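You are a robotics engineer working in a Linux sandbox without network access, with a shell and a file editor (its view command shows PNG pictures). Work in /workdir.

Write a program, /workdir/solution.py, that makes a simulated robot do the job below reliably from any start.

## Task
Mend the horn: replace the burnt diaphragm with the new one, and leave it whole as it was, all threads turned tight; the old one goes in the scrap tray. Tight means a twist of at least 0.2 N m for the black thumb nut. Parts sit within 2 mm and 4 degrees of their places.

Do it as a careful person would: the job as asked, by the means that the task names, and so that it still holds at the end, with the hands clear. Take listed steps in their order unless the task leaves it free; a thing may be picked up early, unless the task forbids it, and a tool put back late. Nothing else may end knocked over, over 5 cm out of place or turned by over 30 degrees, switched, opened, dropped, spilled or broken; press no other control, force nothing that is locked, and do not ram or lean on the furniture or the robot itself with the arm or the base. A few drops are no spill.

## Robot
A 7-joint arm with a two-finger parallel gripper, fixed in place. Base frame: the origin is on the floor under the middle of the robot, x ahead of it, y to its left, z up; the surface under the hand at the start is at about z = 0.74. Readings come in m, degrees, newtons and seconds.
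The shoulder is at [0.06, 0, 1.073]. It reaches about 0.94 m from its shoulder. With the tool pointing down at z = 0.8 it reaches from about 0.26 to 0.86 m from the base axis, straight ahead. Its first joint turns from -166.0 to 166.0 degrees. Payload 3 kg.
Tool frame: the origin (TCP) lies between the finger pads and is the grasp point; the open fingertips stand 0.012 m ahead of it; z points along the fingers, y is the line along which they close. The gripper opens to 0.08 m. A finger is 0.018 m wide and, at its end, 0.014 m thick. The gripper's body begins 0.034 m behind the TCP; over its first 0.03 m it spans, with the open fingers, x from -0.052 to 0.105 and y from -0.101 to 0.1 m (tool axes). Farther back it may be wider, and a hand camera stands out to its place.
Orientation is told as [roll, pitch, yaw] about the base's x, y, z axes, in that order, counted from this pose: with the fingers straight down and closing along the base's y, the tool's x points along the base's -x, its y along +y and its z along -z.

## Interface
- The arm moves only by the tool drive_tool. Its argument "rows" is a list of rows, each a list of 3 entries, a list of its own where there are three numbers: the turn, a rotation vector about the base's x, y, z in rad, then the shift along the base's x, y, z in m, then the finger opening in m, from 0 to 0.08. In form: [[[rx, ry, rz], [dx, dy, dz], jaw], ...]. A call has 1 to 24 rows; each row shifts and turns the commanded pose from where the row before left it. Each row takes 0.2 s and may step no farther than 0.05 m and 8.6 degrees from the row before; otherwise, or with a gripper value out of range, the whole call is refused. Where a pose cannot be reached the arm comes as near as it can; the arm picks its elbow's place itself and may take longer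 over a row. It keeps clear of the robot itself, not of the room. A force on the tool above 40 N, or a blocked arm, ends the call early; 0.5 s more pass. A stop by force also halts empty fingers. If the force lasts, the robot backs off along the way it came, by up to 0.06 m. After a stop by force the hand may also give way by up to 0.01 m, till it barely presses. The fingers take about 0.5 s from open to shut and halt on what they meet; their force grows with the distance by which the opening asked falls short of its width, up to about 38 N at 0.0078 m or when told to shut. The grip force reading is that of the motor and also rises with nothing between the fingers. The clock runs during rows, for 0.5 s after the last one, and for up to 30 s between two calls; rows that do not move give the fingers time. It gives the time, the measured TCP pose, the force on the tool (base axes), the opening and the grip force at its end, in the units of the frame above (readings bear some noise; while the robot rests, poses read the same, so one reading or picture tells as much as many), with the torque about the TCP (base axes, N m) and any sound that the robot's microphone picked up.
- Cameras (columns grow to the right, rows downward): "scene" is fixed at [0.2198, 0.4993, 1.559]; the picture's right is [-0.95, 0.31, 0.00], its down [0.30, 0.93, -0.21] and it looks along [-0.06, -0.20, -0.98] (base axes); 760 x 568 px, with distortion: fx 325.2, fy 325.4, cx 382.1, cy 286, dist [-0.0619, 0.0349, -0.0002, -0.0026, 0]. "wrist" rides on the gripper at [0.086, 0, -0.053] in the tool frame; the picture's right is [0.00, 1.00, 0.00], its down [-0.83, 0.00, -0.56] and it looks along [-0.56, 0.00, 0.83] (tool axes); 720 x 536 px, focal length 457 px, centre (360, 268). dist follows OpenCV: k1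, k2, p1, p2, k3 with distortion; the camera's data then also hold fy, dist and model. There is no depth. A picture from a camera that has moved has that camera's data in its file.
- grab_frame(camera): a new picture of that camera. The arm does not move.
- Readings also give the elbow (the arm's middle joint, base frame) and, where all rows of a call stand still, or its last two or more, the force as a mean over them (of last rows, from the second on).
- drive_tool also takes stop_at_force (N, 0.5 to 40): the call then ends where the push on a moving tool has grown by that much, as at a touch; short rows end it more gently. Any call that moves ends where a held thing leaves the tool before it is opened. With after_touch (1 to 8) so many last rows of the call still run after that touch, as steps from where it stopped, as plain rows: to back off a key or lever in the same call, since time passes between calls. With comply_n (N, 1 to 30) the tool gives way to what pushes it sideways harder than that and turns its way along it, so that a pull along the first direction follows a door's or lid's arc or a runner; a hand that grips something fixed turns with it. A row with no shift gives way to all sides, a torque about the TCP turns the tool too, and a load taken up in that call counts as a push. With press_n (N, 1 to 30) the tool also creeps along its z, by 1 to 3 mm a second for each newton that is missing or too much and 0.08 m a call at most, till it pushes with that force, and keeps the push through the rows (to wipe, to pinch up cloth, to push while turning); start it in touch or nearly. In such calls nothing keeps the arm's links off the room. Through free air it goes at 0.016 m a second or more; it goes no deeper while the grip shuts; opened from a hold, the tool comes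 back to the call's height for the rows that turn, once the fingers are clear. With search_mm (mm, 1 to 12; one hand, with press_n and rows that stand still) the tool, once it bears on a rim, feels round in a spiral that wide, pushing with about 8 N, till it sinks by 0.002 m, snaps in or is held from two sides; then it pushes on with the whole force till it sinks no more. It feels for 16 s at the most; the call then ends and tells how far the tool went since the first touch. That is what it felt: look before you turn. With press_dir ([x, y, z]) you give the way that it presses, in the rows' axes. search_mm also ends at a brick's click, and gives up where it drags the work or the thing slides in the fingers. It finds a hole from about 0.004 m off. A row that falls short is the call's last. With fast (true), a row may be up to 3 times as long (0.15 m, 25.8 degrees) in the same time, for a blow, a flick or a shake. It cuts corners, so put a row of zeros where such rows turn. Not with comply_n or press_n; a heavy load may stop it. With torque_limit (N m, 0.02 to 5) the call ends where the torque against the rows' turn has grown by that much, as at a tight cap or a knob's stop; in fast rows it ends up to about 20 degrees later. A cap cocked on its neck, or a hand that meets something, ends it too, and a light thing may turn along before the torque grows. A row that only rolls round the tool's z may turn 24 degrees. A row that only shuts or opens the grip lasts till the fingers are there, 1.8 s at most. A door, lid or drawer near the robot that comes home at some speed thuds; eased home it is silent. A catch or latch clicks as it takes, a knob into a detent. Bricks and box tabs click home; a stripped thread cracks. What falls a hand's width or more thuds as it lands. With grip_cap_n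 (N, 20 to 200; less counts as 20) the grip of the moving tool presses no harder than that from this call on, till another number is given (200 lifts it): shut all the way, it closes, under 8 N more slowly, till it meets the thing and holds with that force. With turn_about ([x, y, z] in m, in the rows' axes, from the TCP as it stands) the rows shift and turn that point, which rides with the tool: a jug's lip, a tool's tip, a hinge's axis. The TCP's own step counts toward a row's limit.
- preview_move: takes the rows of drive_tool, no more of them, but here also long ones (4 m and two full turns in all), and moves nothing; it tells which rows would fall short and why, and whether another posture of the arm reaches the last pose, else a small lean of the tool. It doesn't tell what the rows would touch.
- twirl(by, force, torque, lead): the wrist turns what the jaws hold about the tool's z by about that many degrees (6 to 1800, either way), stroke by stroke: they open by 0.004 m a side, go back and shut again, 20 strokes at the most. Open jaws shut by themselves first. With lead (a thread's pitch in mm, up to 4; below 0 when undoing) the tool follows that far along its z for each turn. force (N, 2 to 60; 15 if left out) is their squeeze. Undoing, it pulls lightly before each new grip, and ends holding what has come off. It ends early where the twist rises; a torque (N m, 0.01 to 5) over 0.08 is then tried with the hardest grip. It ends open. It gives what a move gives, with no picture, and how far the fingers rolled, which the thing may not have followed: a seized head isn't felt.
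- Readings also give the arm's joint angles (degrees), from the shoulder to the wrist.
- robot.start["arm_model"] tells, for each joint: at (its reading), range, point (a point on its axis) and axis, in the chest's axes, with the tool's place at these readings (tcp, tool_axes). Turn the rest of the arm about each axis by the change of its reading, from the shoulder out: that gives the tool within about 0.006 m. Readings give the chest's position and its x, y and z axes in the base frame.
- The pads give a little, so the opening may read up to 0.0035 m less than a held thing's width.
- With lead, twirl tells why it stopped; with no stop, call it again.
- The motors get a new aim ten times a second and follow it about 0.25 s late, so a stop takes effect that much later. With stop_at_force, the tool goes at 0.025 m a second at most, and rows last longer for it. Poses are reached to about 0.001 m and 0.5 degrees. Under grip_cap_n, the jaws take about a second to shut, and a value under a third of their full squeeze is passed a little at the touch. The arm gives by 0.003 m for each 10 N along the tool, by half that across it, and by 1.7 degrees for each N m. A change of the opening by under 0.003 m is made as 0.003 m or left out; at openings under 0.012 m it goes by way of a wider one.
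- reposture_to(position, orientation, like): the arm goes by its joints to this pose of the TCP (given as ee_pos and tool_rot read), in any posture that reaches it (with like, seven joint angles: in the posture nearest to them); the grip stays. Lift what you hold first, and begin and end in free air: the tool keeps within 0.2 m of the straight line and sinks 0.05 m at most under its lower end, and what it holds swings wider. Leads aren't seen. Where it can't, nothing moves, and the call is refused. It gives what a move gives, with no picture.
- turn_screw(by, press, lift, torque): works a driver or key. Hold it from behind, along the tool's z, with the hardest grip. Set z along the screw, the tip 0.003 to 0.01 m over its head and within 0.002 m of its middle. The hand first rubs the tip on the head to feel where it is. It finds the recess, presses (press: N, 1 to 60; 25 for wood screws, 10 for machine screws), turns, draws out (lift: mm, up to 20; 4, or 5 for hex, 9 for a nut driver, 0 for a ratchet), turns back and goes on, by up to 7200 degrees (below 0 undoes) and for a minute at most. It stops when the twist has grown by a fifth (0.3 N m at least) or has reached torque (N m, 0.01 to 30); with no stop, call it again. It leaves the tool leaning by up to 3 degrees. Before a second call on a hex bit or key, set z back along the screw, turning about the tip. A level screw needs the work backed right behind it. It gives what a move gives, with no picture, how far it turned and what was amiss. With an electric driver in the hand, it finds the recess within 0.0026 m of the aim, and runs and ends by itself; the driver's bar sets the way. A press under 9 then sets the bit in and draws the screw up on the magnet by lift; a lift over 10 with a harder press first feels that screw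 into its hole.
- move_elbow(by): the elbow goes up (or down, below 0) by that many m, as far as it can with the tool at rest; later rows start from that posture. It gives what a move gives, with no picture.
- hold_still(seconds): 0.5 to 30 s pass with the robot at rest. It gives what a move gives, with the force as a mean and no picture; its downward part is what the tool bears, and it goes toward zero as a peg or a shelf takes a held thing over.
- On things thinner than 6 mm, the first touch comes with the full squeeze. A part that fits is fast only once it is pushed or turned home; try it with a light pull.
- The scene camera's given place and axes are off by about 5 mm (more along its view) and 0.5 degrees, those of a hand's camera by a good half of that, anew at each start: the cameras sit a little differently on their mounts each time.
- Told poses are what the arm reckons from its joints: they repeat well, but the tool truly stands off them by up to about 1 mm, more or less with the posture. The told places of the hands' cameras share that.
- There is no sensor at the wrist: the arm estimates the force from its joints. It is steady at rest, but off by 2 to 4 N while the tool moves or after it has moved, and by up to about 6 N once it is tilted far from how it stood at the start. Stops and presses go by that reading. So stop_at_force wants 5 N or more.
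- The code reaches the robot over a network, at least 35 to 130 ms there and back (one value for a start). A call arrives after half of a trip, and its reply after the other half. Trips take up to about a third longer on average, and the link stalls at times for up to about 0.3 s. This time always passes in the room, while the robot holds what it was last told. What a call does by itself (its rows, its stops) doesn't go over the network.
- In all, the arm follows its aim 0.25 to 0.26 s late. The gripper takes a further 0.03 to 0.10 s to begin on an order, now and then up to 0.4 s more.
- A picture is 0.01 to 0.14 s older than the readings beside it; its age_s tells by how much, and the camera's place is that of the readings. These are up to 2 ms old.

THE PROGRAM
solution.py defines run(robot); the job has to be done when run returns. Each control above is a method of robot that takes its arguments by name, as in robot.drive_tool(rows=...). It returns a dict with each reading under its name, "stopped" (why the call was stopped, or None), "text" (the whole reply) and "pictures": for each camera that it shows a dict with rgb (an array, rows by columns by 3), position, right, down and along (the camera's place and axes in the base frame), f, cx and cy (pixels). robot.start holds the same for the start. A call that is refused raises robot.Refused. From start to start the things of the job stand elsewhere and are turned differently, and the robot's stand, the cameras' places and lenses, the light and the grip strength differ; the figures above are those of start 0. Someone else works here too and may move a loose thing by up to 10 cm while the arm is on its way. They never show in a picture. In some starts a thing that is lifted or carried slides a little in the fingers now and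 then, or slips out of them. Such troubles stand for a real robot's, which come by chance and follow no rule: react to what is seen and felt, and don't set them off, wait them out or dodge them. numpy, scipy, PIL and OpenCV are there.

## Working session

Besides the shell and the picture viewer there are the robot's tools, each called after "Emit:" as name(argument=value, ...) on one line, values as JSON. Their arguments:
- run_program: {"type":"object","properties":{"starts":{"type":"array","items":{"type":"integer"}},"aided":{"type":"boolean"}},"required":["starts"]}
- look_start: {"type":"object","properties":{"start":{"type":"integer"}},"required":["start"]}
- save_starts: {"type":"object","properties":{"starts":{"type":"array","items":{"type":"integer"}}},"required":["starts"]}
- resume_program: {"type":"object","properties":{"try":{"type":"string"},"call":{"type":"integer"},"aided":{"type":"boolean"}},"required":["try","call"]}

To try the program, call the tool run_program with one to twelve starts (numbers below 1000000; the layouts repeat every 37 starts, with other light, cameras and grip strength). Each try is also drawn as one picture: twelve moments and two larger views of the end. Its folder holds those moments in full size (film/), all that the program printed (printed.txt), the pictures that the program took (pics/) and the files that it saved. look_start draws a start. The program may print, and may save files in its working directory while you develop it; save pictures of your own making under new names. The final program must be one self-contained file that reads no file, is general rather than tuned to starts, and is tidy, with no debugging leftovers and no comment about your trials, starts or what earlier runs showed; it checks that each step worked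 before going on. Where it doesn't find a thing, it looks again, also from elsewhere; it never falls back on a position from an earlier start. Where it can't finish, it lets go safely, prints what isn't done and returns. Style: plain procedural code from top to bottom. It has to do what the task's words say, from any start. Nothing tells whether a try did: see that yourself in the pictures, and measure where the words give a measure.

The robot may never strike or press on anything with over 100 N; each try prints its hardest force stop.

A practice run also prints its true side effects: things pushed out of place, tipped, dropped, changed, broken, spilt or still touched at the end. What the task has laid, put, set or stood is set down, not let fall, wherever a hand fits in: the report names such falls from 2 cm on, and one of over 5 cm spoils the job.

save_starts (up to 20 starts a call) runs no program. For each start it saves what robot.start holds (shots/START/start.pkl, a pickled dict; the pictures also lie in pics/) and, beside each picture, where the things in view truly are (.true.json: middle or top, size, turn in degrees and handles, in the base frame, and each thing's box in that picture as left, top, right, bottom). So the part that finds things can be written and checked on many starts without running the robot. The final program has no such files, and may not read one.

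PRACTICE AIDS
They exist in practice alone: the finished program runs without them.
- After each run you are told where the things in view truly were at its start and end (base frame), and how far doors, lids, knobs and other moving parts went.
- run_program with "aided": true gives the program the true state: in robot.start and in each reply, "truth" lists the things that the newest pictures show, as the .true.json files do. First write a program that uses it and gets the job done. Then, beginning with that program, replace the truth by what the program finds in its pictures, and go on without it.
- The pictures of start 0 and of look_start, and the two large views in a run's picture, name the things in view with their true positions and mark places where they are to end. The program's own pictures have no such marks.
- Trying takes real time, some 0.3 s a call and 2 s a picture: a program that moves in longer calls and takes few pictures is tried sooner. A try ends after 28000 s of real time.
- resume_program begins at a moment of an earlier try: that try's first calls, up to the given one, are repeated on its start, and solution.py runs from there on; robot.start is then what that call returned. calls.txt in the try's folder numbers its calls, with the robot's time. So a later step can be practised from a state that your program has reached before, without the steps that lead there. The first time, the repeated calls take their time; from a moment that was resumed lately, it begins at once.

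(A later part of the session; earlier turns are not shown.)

```bash
cd /workdir && ls && ls runs && cat lib0.py && cat body.py && cat ortho.py && cat mont.py && nproc && free -g
```

```text
body.py
lib0.py
mont.py
ortho.py
pics
runs
shots
solution.py
start0
tab.py
tab.txt
tab2.py
view
002_start1
004_start11
005_start11
006_start11
007_start11
008_start0
008_start20
008_start22
008_start3
008_start32
008_start8
009_start11
010_start11
011_start11
012_start11
013_start0
013_start11
013_start22
013_start4
import numpy as np, cv2
from scipy.spatial.transform import Rotation as Rot
R0=np.diag([-1.,1.,-1.])
S={}
def rot_of(rpy): return Rot.from_euler('xyz',rpy,degrees=True).as_matrix()@R0
def init(robot):
    S['robot']=robot; S['r']=robot.start
    S['p']=np.array(robot.start['ee_pos']); S['R']=rot_of(robot.start['tool_rot']); S['jaw']=min(0.08,robot.start['gripper_width'])
def show(tag,r):
    print(tag,'t',r['time'],'p',r['ee_pos'],r['tool_rot'],'F',r['contact_force'],'T',r['ft_torque'],'w',r['gripper_width'],r['finger_force'],'stop',r['stopped'])
def full(tag,r):
    print('---',tag); print(r['text'])
def sync(r):
    S['r']=r; S['p']=np.array(r['ee_pos']); S['R']=rot_of(r['tool_rot'])
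def move(p=None,rpy=None,jaw=None,step=0.04,rstep=8,R=None,tail=0,**kw):
    robot=S['robot']
    p=S['p'] if p is None else np.array(p,float)
    if R is None: R=S['R'] if rpy is None else rot_of(rpy)
    if jaw is not None: S['jaw']=jaw
    d=p-S['p']; rv=Rot.from_matrix(R@S['R'].T).as_rotvec()
    n=max(1,int(np.ceil(max(np.linalg.norm(d)/step,np.degrees(np.linalg.norm(rv))/rstep))))
    rows=[[list(rv/n),list(d/n),S['jaw']]]*n+[[[0,0,0],[0,0,0],S['jaw']]]*tail
    while rows:
        r=robot.drive_tool(rows=rows[:24],**kw); rows=rows[24:]
        if r['stopped']: break
    sync(r)
    return r
def look_at(target,dist,yaw,pitch=0):
    R=Rot.from_euler('z',yaw,degrees=True).as_matrix()@Rot.from_euler('y',pitch,degrees=True).as_matrix()@R0
    cam=np.array(target)-dist*(R@np.array([-0.5633,0,0.8263]))
    return cam-R@np.array([0.086,0,-0.053]),R
def things(r,name): return [t for t in r['truth'] if t['name']==name and 'centre' in t]
def tr(r):
    for t in r['truth']:
        if 'centre' in t and t['name'] in ('horn driver','driver cover','black thumb nut','diaphragm','burnt diaphragm'): print('    ',t['name'],t['centre'],t['yaw'],t['tilt'])
def full(tag,r):
    print('---',tag,' | '.join(l for l in r['text'].split('\n') if not l.startswith(('chest','elbow'))))
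import time
Z=[0,0,0]
def brief(tag,r):
    print(tag,r['time'],r['ee_pos'],r['tool_rot'],'F',r['contact_force'],'T',r['ft_torque'],'w',r['gripper_width'],r['finger_force'],'J',r['joint angles'],r['stopped'],[l for l in r['text'].split('\n') if 'sound' in l or 'crack' in l or 'heard' in l])
def run(robot):
    init(robot)
    H=np.array(things(robot.start,'horn driver')[0]['centre'])
    N=[np.array(t['centre']) for t in things(robot.start,'black thumb nut')]
    def G(n):
        g=robot.grab_frame(camera='wrist')
        print('    ',[(t['centre'],t['yaw']) for t in things(g,'black thumb nut') if np.linalg.norm(np.array(t['centre'])-n)<0.03],[(t['centre'],t['yaw']) for t in things(g,'horn driver')])
    b=np.degrees(np.arctan2(H[1],H[0]-0.06))
    def goto(n,yaw,lean=0):
        bb=np.arctan2(n[1],n[0]-0.06)
        R=Rot.from_rotvec(np.radians(lean)*np.array([np.sin(bb),-np.cos(bb),0])).as_matrix()@rot_of([0,0,yaw])
        move([n[0],n[1],max(S['p'][2],0.93)],R=R,jaw=0.04); r=move([n[0],n[1],0.93],R=R); brief('above',r)
        r=move([n[0],n[1],0.869],R=R,stop_at_force=8); brief('down',r); return R
    if abs(H[0]-0.417)<0.002:
        n=N[1]; goto(n,b+45)
        r=move(jaw=0.0); brief('grip',r)
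        for i in range(14):
            r=robot.drive_tool(rows=[[[0,0,np.radians(2)],Z,0.0],[Z,Z,0.0],[Z,Z,0.0]]); brief('undo',r)
            if i%3==2: G(n)
        for i in range(30):
            r=robot.drive_tool(rows=[[[0,0,-np.radians(2)],Z,0.0],[Z,Z,0.0],[Z,Z,0.0]]); brief('do',r)
            if i%3==2: G(n)
    elif abs(H[0]-0.484)<0.002:
        n=N[1]; goto(n,b+45)
        r=robot.twirl(by=-120,lead=-1.0,force=20,torque=1.0); full('twirl',r); G(n)
        for tq in (0.25,0.35,0.5,0.7,1.0,1.5):
            r=robot.twirl(by=360,lead=1.0,force=20,torque=tq); full('twirl %.2f'%tq,r); G(n)
    else:
        far=abs(H[0]-0.545)<0.002
        n=N[0]; R=goto(n,b-45,3.5 if far else 0)
        ax=-R[:,2]*np.radians(22.5)
        for i in range(16):
            rows=[[Z,Z,0.0]]+[[list(ax),Z,0.0]]*8+[[Z,Z,0.0]]
            r=robot.drive_tool(rows=rows); brief('turn',r); z0=r['ee_pos'][2]
            r=robot.drive_tool(rows=[[Z,[0,0,0.003],0.0],[Z,Z,0.0]])
            if r['ee_pos'][2]>z0+0.0015: brief('off',r); break
            r=robot.drive_tool(rows=[[Z,[0,0,-0.003+0.0005],0.0],[Z,Z,0.036]]+[[list(-ax),Z,0.036]]*8)
            if i%4==0: brief('back',r); G(n)
        G(n)
import pickle,numpy as np,cv2,json
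def project(pic,P):
    d=P-pic['position']; z=d@pic['along']; zz=np.maximum(z,1e-3)
    x=d@pic['right']/zz; y=d@pic['down']/zz
    if pic.get('dist') is not None:
        k1,k2,p1,p2,k3=pic['dist']; r2=x*x+y*y; g=1+r2*(k1+r2*(k2+r2*k3))
        x,y=x*g+2*p1*x*y+p2*(r2+2*x*x), y*g+p1*(r2+2*y*y)+2*p2*x*y
    u=pic['f']*x+pic['cx']; v=pic.get('fy',pic['f'])*y+pic['cy']
    return np.where(z>0.01,u,-1e4),v
if __name__=='__main__':
  for b in (0,20):
    ims=[]
    for s in range(b,b+20):
        if s<37:
            pic=pickle.load(open(f'shots/{s}/start.pkl','rb'))['pictures']['scene']
            y0=1.0 if s!=32 else 0.5
            X,Y=np.meshgrid(np.arange(0.05,1.0,0.0025),np.arange(y0,y0-0.85,-0.0025)[:340])
            u,v=project(pic,np.dstack([X,Y,X*0+0.74]))
            im=cv2.remap(pic['rgb'][:,:,::-1],u.astype('f4'),v.astype('f4'),1)
            for g in np.arange(0.1,1,0.1):
                for h in np.arange(y0,y0-0.85,-0.1): cv2.circle(im,(int(round((g-0.05)/0.0025)),int(round((y0-h)/0.0025))),1,(0,255,0),-1)
            cv2.putText(im,str(s),(10,30),0,1,(0,255,255),2)
        else: im=ims[0]*0
        ims.append(im)
    cv2.imwrite(f'view/or{b}.png',np.vstack([np.hstack(ims[i:i+5]) for i in range(0,20,5)]))
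import sys,cv2,numpy as np
out=sys.argv[1]; cols=int(sys.argv[2]); sc=float(sys.argv[3]); ims=[]
for f in sys.argv[4:]:
    im=cv2.imread(f); im=cv2.resize(im,(int(720*sc),int(536*sc)),interpolation=cv2.INTER_AREA if sc<1 else cv2.INTER_CUBIC)
    cv2.putText(im,f.split('/')[-1][:-4],(5,18),0,0.6,(0,255,255),1); ims.append(im)
while len(ims)%cols: ims.append(ims[0]*0)
cv2.imwrite(out,np.vstack([np.hstack(ims[i:i+cols]) for i in range(0,len(ims),cols)]))
2
               total        used        free      shared  buff/cache   available
Mem:               3           0           3           0           0           3
Swap:              0           0           0
```

View /workdir/start0/pics/000_scene.png

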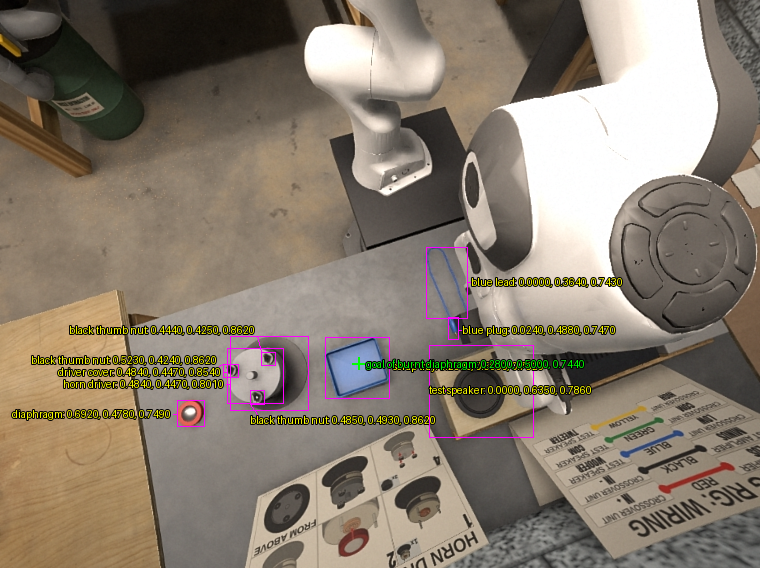

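View /workdir/start0/pics/000_wrist.png

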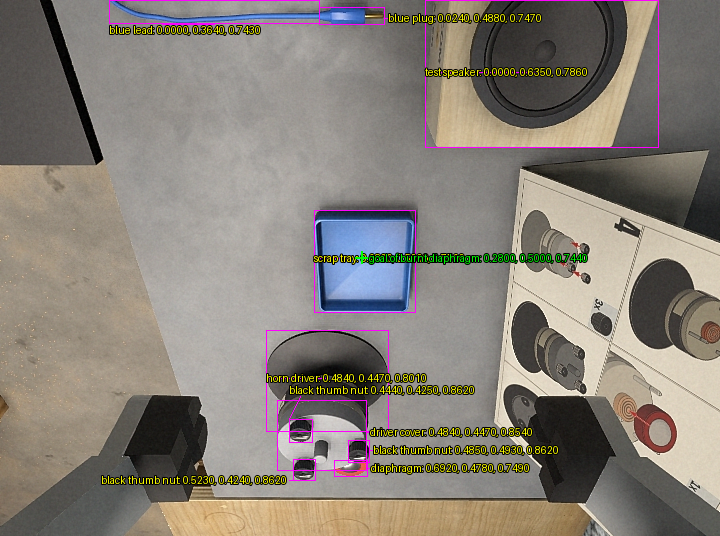

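```bash
cd /workdir && cat tab.txt | head -60; ls runs/008_start0/pics runs/012_start11/pics runs/004_start11/pics runs/005_start11/pics runs/010_start11/pics runs/011_start11/pics | grep -v json; cat shots/0/pics/000_scene.true.json | head -c 2500; python3 -c "import cv2,scipy,numpy;print(cv2.__version__,scipy.__version__,numpy.__version__)"
```

```text
0 ee [0.0735, 0.4986, 1.1425] [0.0, 0.0, 0.0] cam [0.2198 0.4993 1.559 ] 325.2 456.8 None
     horn driver [([0.484, 0.447, 0.801], -1.0, 'w')] [0.176, 0.176, 0.123]
     diaphragm [([0.692, 0.478, 0.749], -23.0, 'w')] [0.058, 0.058, 0.018]
     driver cover [([0.484, 0.447, 0.854], -1.0, 'w')] [0.112, 0.112, 0.044]
     black thumb nut [([0.485, 0.493, 0.862], -1.0, 'w'), ([0.444, 0.425, 0.862], -1.0, 'w'), ([0.523, 0.424, 0.862], -1.0, 'w')] [0.026, 0.026, 0.016]
     test speaker [([0.0, 0.635, 0.786], 0.0, 'w')] [0.23, 0.15, 0.093]
     blue plug [([0.024, 0.488, 0.747], 0.0, 'w')] [0.014, 0.014, 0.057]
     blue lead [([0.0, 0.364, 0.743], None, 'w')] None
     scrap tray [([0.28, 0.5, 0.752], 0.0, 'w')] [0.13, 0.11, 0.025]
1 ee [0.3196, 0.2266, 1.1384] [0.0, 0.2, 0.0] cam [0.0517 0.4988 1.3995] 313.3 456.8 None
     horn driver [([0.413, 0.607, 0.801], 1.0, 'w')] [0.176, 0.176, 0.123]
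     diaphragm [([0.605, 0.52, 0.749], -151.0, 'w')] [0.058, 0.058, 0.018]
     driver cover [([0.413, 0.607, 0.854], 1.0, 'w')] [0.112, 0.112, 0.044]
     black thumb nut [([0.412, 0.653, 0.862], 1.0, 'w'), ([0.374, 0.583, 0.862], 1.0, 'w'), ([0.454, 0.585, 0.862], 1.0, 'w')] [0.026, 0.026, 0.016]
2 ee [0.4562, 0.2997, 1.1548] [0.0, 0.0, 0.1] cam [0.0518 0.6497 1.5595] 358.4 456.8 None
     horn driver [([0.445, 0.652, 0.801], 5.0, 'w')] [0.176, 0.176, 0.123]
     diaphragm [([0.371, 0.478, 0.749], -16.0, 'w')] [0.058, 0.058, 0.018]
     driver cover [([0.445, 0.652, 0.854], 5.0, 'w')] [0.112, 0.112, 0.044]
     black thumb nut [([0.441, 0.698, 0.862], 5.0, 'w'), ([0.407, 0.625, 0.862], 5.0, 'w'), ([0.487, 0.632, 0.862], 5.0, 'w')] [0.026, 0.026, 0.016]
3 ee [0.3925, 0.1208, 1.0756] [0.0, 0.0, 0.0] cam [0.0519 0.6484 1.3999] 403.1 456.8 None
     horn driver [([0.537, 0.536, 0.801], 1.0, 'w')] [0.176, 0.176, 0.123]
     diaphragm [([0.518, 0.374, 0.749], -162.0, 'w')] [0.058, 0.058, 0.018]
     driver cover [([0.537, 0.536, 0.854], 1.0, 'w')] [0.112, 0.112, 0.044]
     black thumb nut [([0.536, 0.582, 0.862], 1.0, 'w'), ([0.498, 0.512, 0.862], 1.0, 'w'), ([0.577, 0.513, 0.862], 1.0, 'w')] [0.026, 0.026, 0.016]
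4 ee [0.4378, 0.0667, 1.0869] [0.1, 0.0, 0.0] cam [0.2214 0.4988 1.3995] 312.8 456.8 None
     horn driver [([0.46, 0.395, 0.801], 0.0, 'w')] [0.176, 0.176, 0.123]
     diaphragm [([0.6, 0.472, 0.749], 27.0, 'w')] [0.058, 0.058, 0.018]
     driver cover [([0.46, 0.394, 0.854], 0.0, 'w')] [0.112, 0.112, 0.044]
     black thumb nut [([0.46, 0.441, 0.862], 0.0, 'w'), ([0.42, 0.371, 0.862], 0.0, 'w'), ([0.5, 0.372, 0.862], 0.0, 'w')] [0.026, 0.026, 0.016]
5 ee [0.4754, 0.0736, 1.1103] [0.0, 0.0, -0.2] cam [0.2216 0.6484 1.3998] 329.9 456.8 None
     horn driver [([0.536, 0.451, 0.801], 51.0, 'w')] [0.176, 0.176, 0.123]
     diaphragm [([0.754, 0.504, 0.749], 65.0, 'w')] [0.058, 0.058, 0.018]
     driver cover [([0.536, 0.451, 0.854], 51.0, 'w')] [0.112, 0.112, 0.044]
     black thumb nut [([0.5, 0.479, 0.862], 51.0, 'w'), ([0.529, 0.405, 0.862], 51.0, 'w'), ([0.578, 0.468, 0.862], 51.0, 'w')] [0.026, 0.026, 0.016]
6 ee [0.3824, 0.2991, 1.1005] [0.0, 0.0, 0.0] cam [0.0522 0.501  1.4   ] 319.2 456.8 None
     horn driver [([0.539, 0.516, 0.801], -11.0, 'w')] [0.176, 0.176, 0.123]
     diaphragm [([0.732, 0.423, 0.749], -162.0, 'w')] [0.058, 0.058, 0.018]
     driver cover [([0.539, 0.516, 0.854], -11.0, 'w')] [0.112, 0.112, 0.044]
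     black thumb nut [([0.548, 0.561, 0.862], -11.0, 'w'), ([0.496, 0.501, 0.862], -11.0, 'w'), ([0.574, 0.486, 0.862], -11.0, 'w')] [0.026, 0.026, 0.016]
     scrap tray [([0.28, 0.55, 0.752], 0.0, 'w')] [0.13, 0.11, 0.025]
7 ee [0.2787, 0.4857, 1.1559] [0.0, 0.0, 0.0] cam [ 0.2216 -0.4978  1.5601] 406.8 456.8 None
     horn driver [([0.443, 0.535, 0.801], 12.0, 'w')] [0.176, 0.176, 0.123]
     diaphragm [([0.663, 0.444, 0.749], -4.0, 'w')] [0.058, 0.058, 0.018]
     driver cover [([0.443, 0.535, 0.854], 12.0, 'w')] [0.112, 0.112, 0.044]
     black thumb nut [([0.434, 0.58, 0.862], 12.0, 'w'), ([0.409, 0.504, 0.862], 12.0, 'w'), ([0.487, 0.521, 0.862], 12.0, 'w')] [0.026, 0.026, 0.016]
     scrap tray [([0.23, 0.6, 0.752], 0.0, 'w')] [0.13, 0.11, 0.025]
8 ee [0.46, 0.1902, 1.1428] [0.1, 0.1, 0.0] cam [0.0525 0.4996 1.4   ] 370.7 456.8 None
     horn driver [([0.563, 0.575, 0.801], 19.0, 'w')] [0.176, 0.176, 0.123]
     diaphragm [([0.734, 0.481, 0.749], -79.0, 'w')] [0.058, 0.058, 0.018]
     driver cover [([0.563, 0.575, 0.854], 19.0, 'w')] [0.112, 0.112, 0.044]
     black thumb nut [([0.547, 0.618, 0.862], 19.0, 'w'), ([0.533, 0.54, 0.862], 19.0, 'w'), ([0.608, 0.566, 0.862], 19.0, 'w')] [0.026, 0.026, 0.016]
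9 ee [0.1429, 0.4279, 1.1045] [0.0, 0.0, 0.0] cam [0.3993 0.6484 1.3994] 340.0 456.8 None
     horn driver [([0.464, 0.593, 0.801], -1.0, 'w')] [0.176, 0.176, 0.123]
     diaphragm [([0.686, 0.566, 0.749], -78.0, 'w')] [0.058, 0.058, 0.018]
     driver cover [([0.464, 0.593, 0.854], -1.0, 'w')] [0.112, 0.112, 0.044]
     black thumb nut [([0.465, 0.639, 0.862], -1.0, 'w'), ([0.423, 0.571, 0.862], -1.0, 'w'), ([0.503, 0.57, 0.862], -1.0, 'w')] [0.026, 0.026, 0.016]
     blue lead [([-0.05, 0.564, 0.743], None, 'w')] None
10 ee [0.5282, 0.0656, 1.1062] [-0.1, 0.1, 0.1] cam [0.2206 0.6477 1.3998] 306.8 456.8 None
     horn driver [([0.564, 0.466, 0.801], 29.0, 'w')] [0.176, 0.176, 0.123]
     diaphragm [([0.793, 0.395, 0.749], -126.0, 'w')] [0.058, 0.058, 0.018]
runs/004_start11/pics:
000_scene.png
000_wrist.png
002_wrist.png
004_wrist.png
007_wrist.png
009_wrist.png
011_wrist.png
014_wrist.png
016_wrist.png
021_wrist.png

runs/005_start11/pics:
000_scene.png
000_wrist.png
003_wrist.png
006_wrist.png
009_wrist.png
012_wrist.png
015_wrist.png
018_wrist.png

runs/008_start0/pics:
000_scene.png
000_wrist.png
002_wrist.png
003_scene.png
005_wrist.png
009_wrist.png
011_wrist.png
014_wrist.png
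016_wrist.png

runs/010_start11/pics:
077_wrist.png
082_wrist.png
120_wrist.png
125_wrist.png
131_wrist.png
134_wrist.png
136_wrist.png
140_wrist.png
142_wrist.png
147_wrist.png
150_wrist.png
153_wrist.png
155_wrist.png
157_wrist.png

runs/011_start11/pics:
159_wrist.png
163_wrist.png
165_wrist.png
171_wrist.png
173_wrist.png
176_wrist.png
180_wrist.png
182_wrist.png
184_wrist.png
186_wrist.png
188_wrist.png
191_wrist.png
193_wrist.png
195_wrist.png
197_wrist.png
200_wrist.png
202_wrist.png
205_wrist.png
210_wrist.png
212_wrist.png
214_wrist.png
216_wrist.png
218_wrist.png

runs/012_start11/pics:
220_wrist.png
222_wrist.png
224_wrist.png
226_wrist.png
229_wrist.png
232_wrist.png
235_wrist.png
241_wrist.png
244_wrist.png
246_wrist.png
249_wrist.png
251_wrist.png
259_wrist.png
262_wrist.png
264_wrist.png
267_wrist.png
270_wrist.png
273_wrist.png
275_wrist.png
277_wrist.png
{"time_s": 0.0, "things": [{"name": "horn driver", "centre": [0.484, 0.447, 0.801], "size": [0.176, 0.176, 0.123], "yaw": -1.0, "tilt": 0, "foot_top_z": [0.74, 0.863], "box": [230, 336, 308, 410]}, {"name": "diaphragm", "centre": [0.692, 0.478, 0.749], "size": [0.058, 0.058, 0.018], "yaw": -23.0, "tilt": 0, "foot_top_z": [0.74, 0.758], "box": [177, 400, 204, 426]}, {"name": "driver cover", "centre": [0.484, 0.447, 0.854], "size": [0.112, 0.112, 0.044], "yaw": -1.0, "tilt": 0, "foot_top_z": [0.832, 0.876], "box": [227, 348, 283, 403]}, {"name": "black thumb nut", "centre": [0.485, 0.493, 0.862], "size": [0.026, 0.026, 0.016], "yaw": -1.0, "tilt": 0, "foot_top_z": [0.854, 0.87], "box": [250, 390, 264, 404]}, {"name": "black thumb nut", "centre": [0.444, 0.425, 0.862], "size": [0.026, 0.026, 0.016], "yaw": -1.0, "tilt": 0, "foot_top_z": [0.854, 0.87], "box": [261, 352, 275, 365]}, {"name": "black thumb nut",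 "centre": [0.523, 0.424, 0.862], "size": [0.026, 0.026, 0.016], "yaw": -1.0, "tilt": 0, "foot_top_z": [0.854, 0.87], "box": [223, 364, 238, 377]}, {"name": "scrap tray", "top": [0.28, 0.5, 0.744], "size": [0.12, 0.1], "yaw": 0.0}, {"name": "test speaker", "centre": [0.0, 0.635, 0.786], "size": [0.23, 0.15, 0.093], "yaw": 0.0, "tilt": 0, "foot_top_z": [0.74, 0.833], "box": [429, 345, 533, 437]}, {"name": "blue plug", "centre": [0.024, 0.488, 0.747], "size": [0.014, 0.014, 0.057], "yaw": 0.0, "tilt": 90, "foot_top_z": [0.739, 0.754], "box": [448, 317, 458, 339]}, {"name": "blue lead", "centre": [0.0, 0.364, 0.743], "corners": [[-0.017, 0.281, 0.742], [0.012, 0.279, 0.742], [0.024, 0.462, 0.747], [-0.024, 0.462, 0.747]], "top_z": 0.747, "box": [426, 247, 467, 318]}, {"name": "scrap tray", "centre": [0.28, 0.5, 0.752], "size": [0.13, 0.11, 0.025], "yaw": 0.0, "tilt": 0, "foot_top_z": [0.74, 0.765], "box": [325, 337, 389, 398]}]}4.12.0 1.16.1 2.3.5
```

```bash
cd /workdir && python3 mont.py view/a.png 3 0.8 runs/008_start0/pics/*wrist.png && python3 -c "
import pickle
s=pickle.load(open('shots/0/start.pkl','rb'))
print(s.keys()); print(s['arm_model']); print({k:v for k,v in s['pictures']['wrist'].items() if k!='rgb'})"
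```

```text
dict_keys(['stopped', 'text', 'time', 'ee_pos', 'tool_rot', 'contact_force', 'ft_torque', 'gripper_width', 'finger_force', 'joint angles', 'elbow', 'chest position', 'chest axes', 'pictures', 'arm_model'])
{'at': [63.5, -11.93, 23.13, 120.24, 4.91, 70.85, 84.55], 'range': [[-164.0, 164.0], [-99.0, 99.0], [-164.0, 164.0], [6.0, 174.0], [-164.0, 164.0], [-33.0, 179.0], [-209.0, 119.0]], 'point': [[0.06, 0.0, 0.0], [0.06, 0.0, 0.0], [0.0309, -0.0584, 0.3092], [0.035, 0.0225, 0.3249], [0.0649, 0.4111, 0.2763], [0.0649, 0.4111, 0.2763], [0.0732, 0.4986, 0.1693]], 'axis': [[0.0, 0.0, 1.0], [-0.8949, 0.4463, 0.0], [-0.0922, -0.1849, 0.9784], [-0.9945, 0.0664, -0.0812], [0.0896, 0.9402, -0.3285], [-0.9955, 0.0947, -0.0003], [0.0003, -0.0005, -1.0]], 'slides': [False, False, False, False, False, False, False], 'tcp': [0.0733, 0.4986, 0.0693], 'tool_axes': [[-1.0, -0.0002, -0.0003], [-0.0002, 1.0, -0.0005], [0.0003, -0.0005, -1.0]]}
{'position': array([-0.0122,  0.4975,  1.1965]), 'right': array([4.e-04, 1.e+00, 6.e-04]), 'down': array([ 8.263e-01, -7.000e-04,  5.633e-01]), 'along': array([ 5.633e-01,  3.000e-04, -8.263e-01]), 'f': 456.8, 'cx': 360.0, 'cy': 268.0, 'age_s': 0.02}
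```

View /workdir/view/a.png

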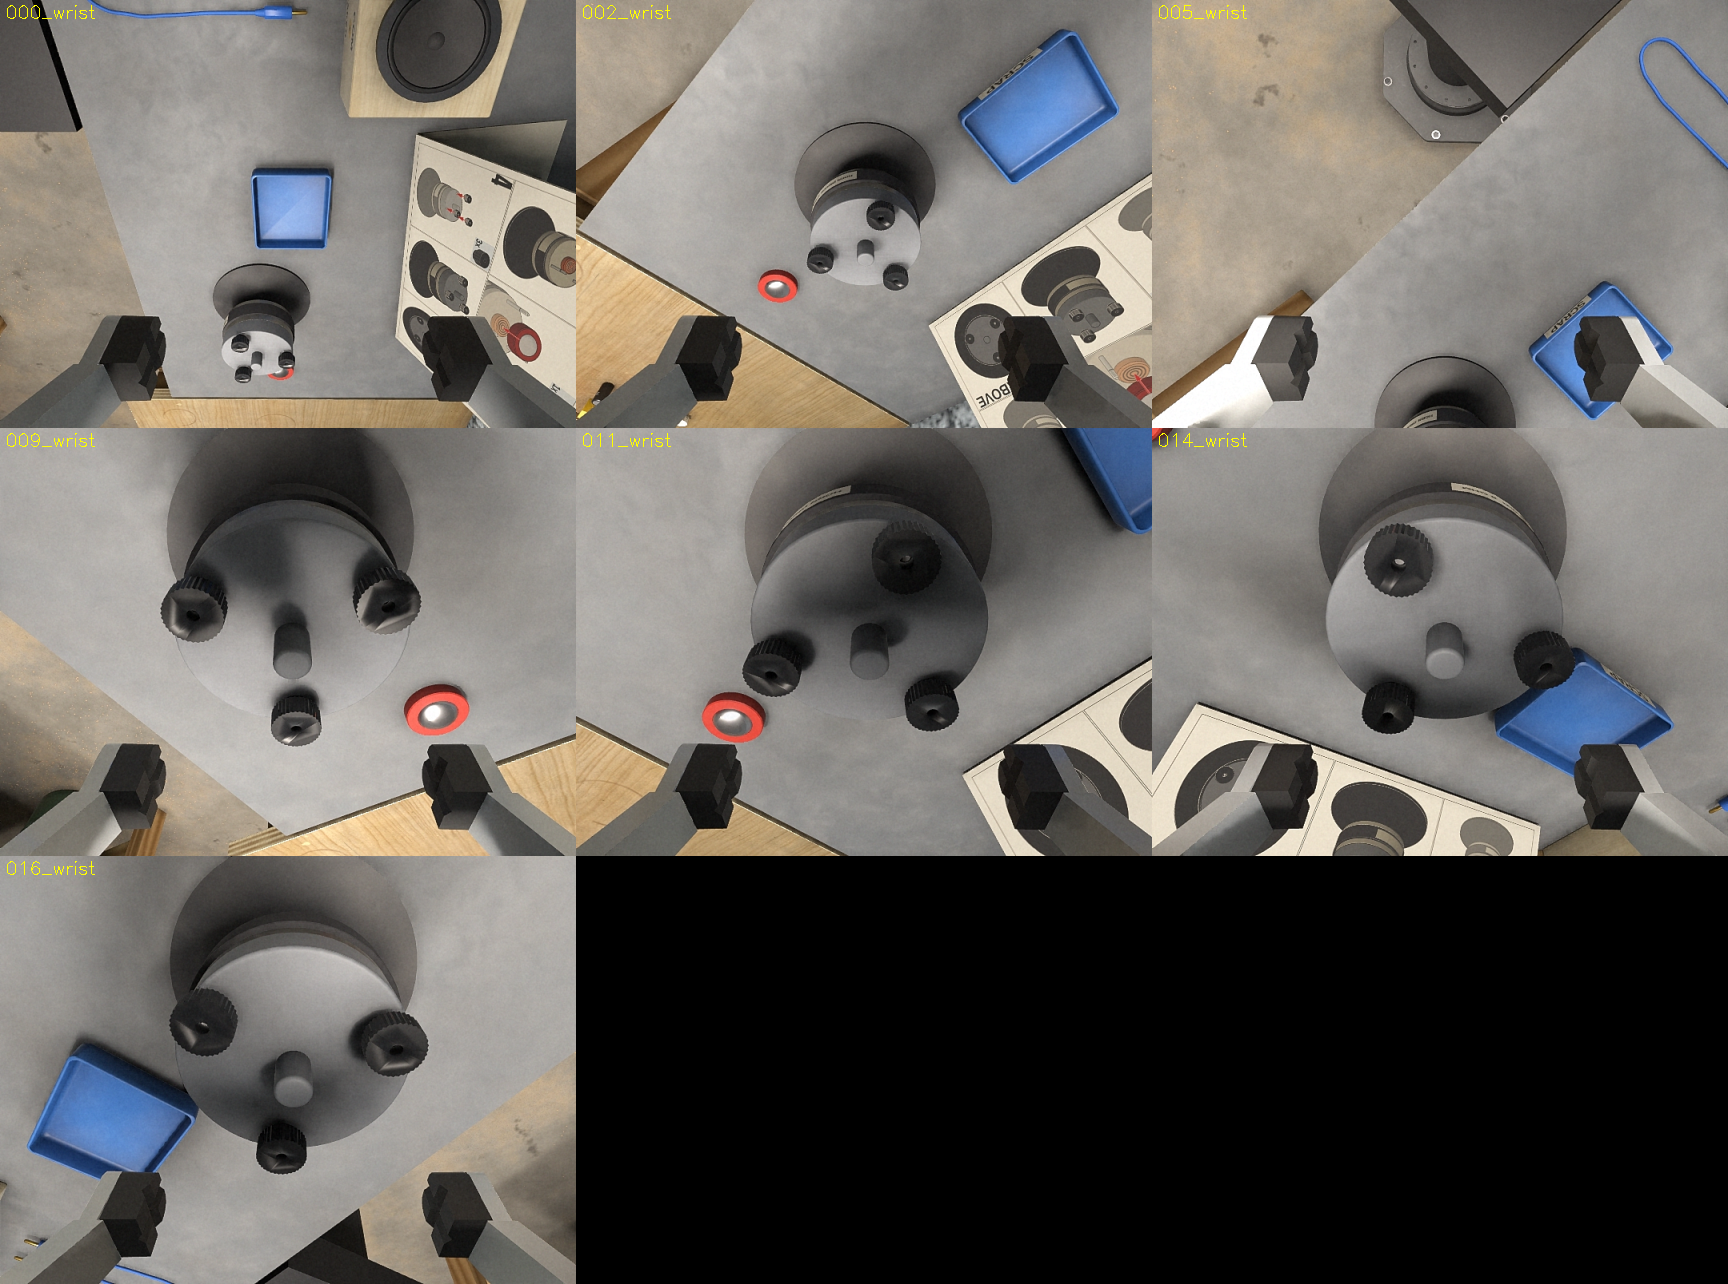

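```bash
cd /workdir && python3 mont.py view/a.png 4 0.62 runs/010_start11/pics/*wrist.png runs/005_start11/pics/00[36]_wrist.png && python3 mont.py view/b.png 5 0.5 runs/011_start11/pics/*wrist.png && python3 mont.py view/c.png 4 0.62 runs/012_start11/pics/*wrist.png
```

```text
(no output)
```

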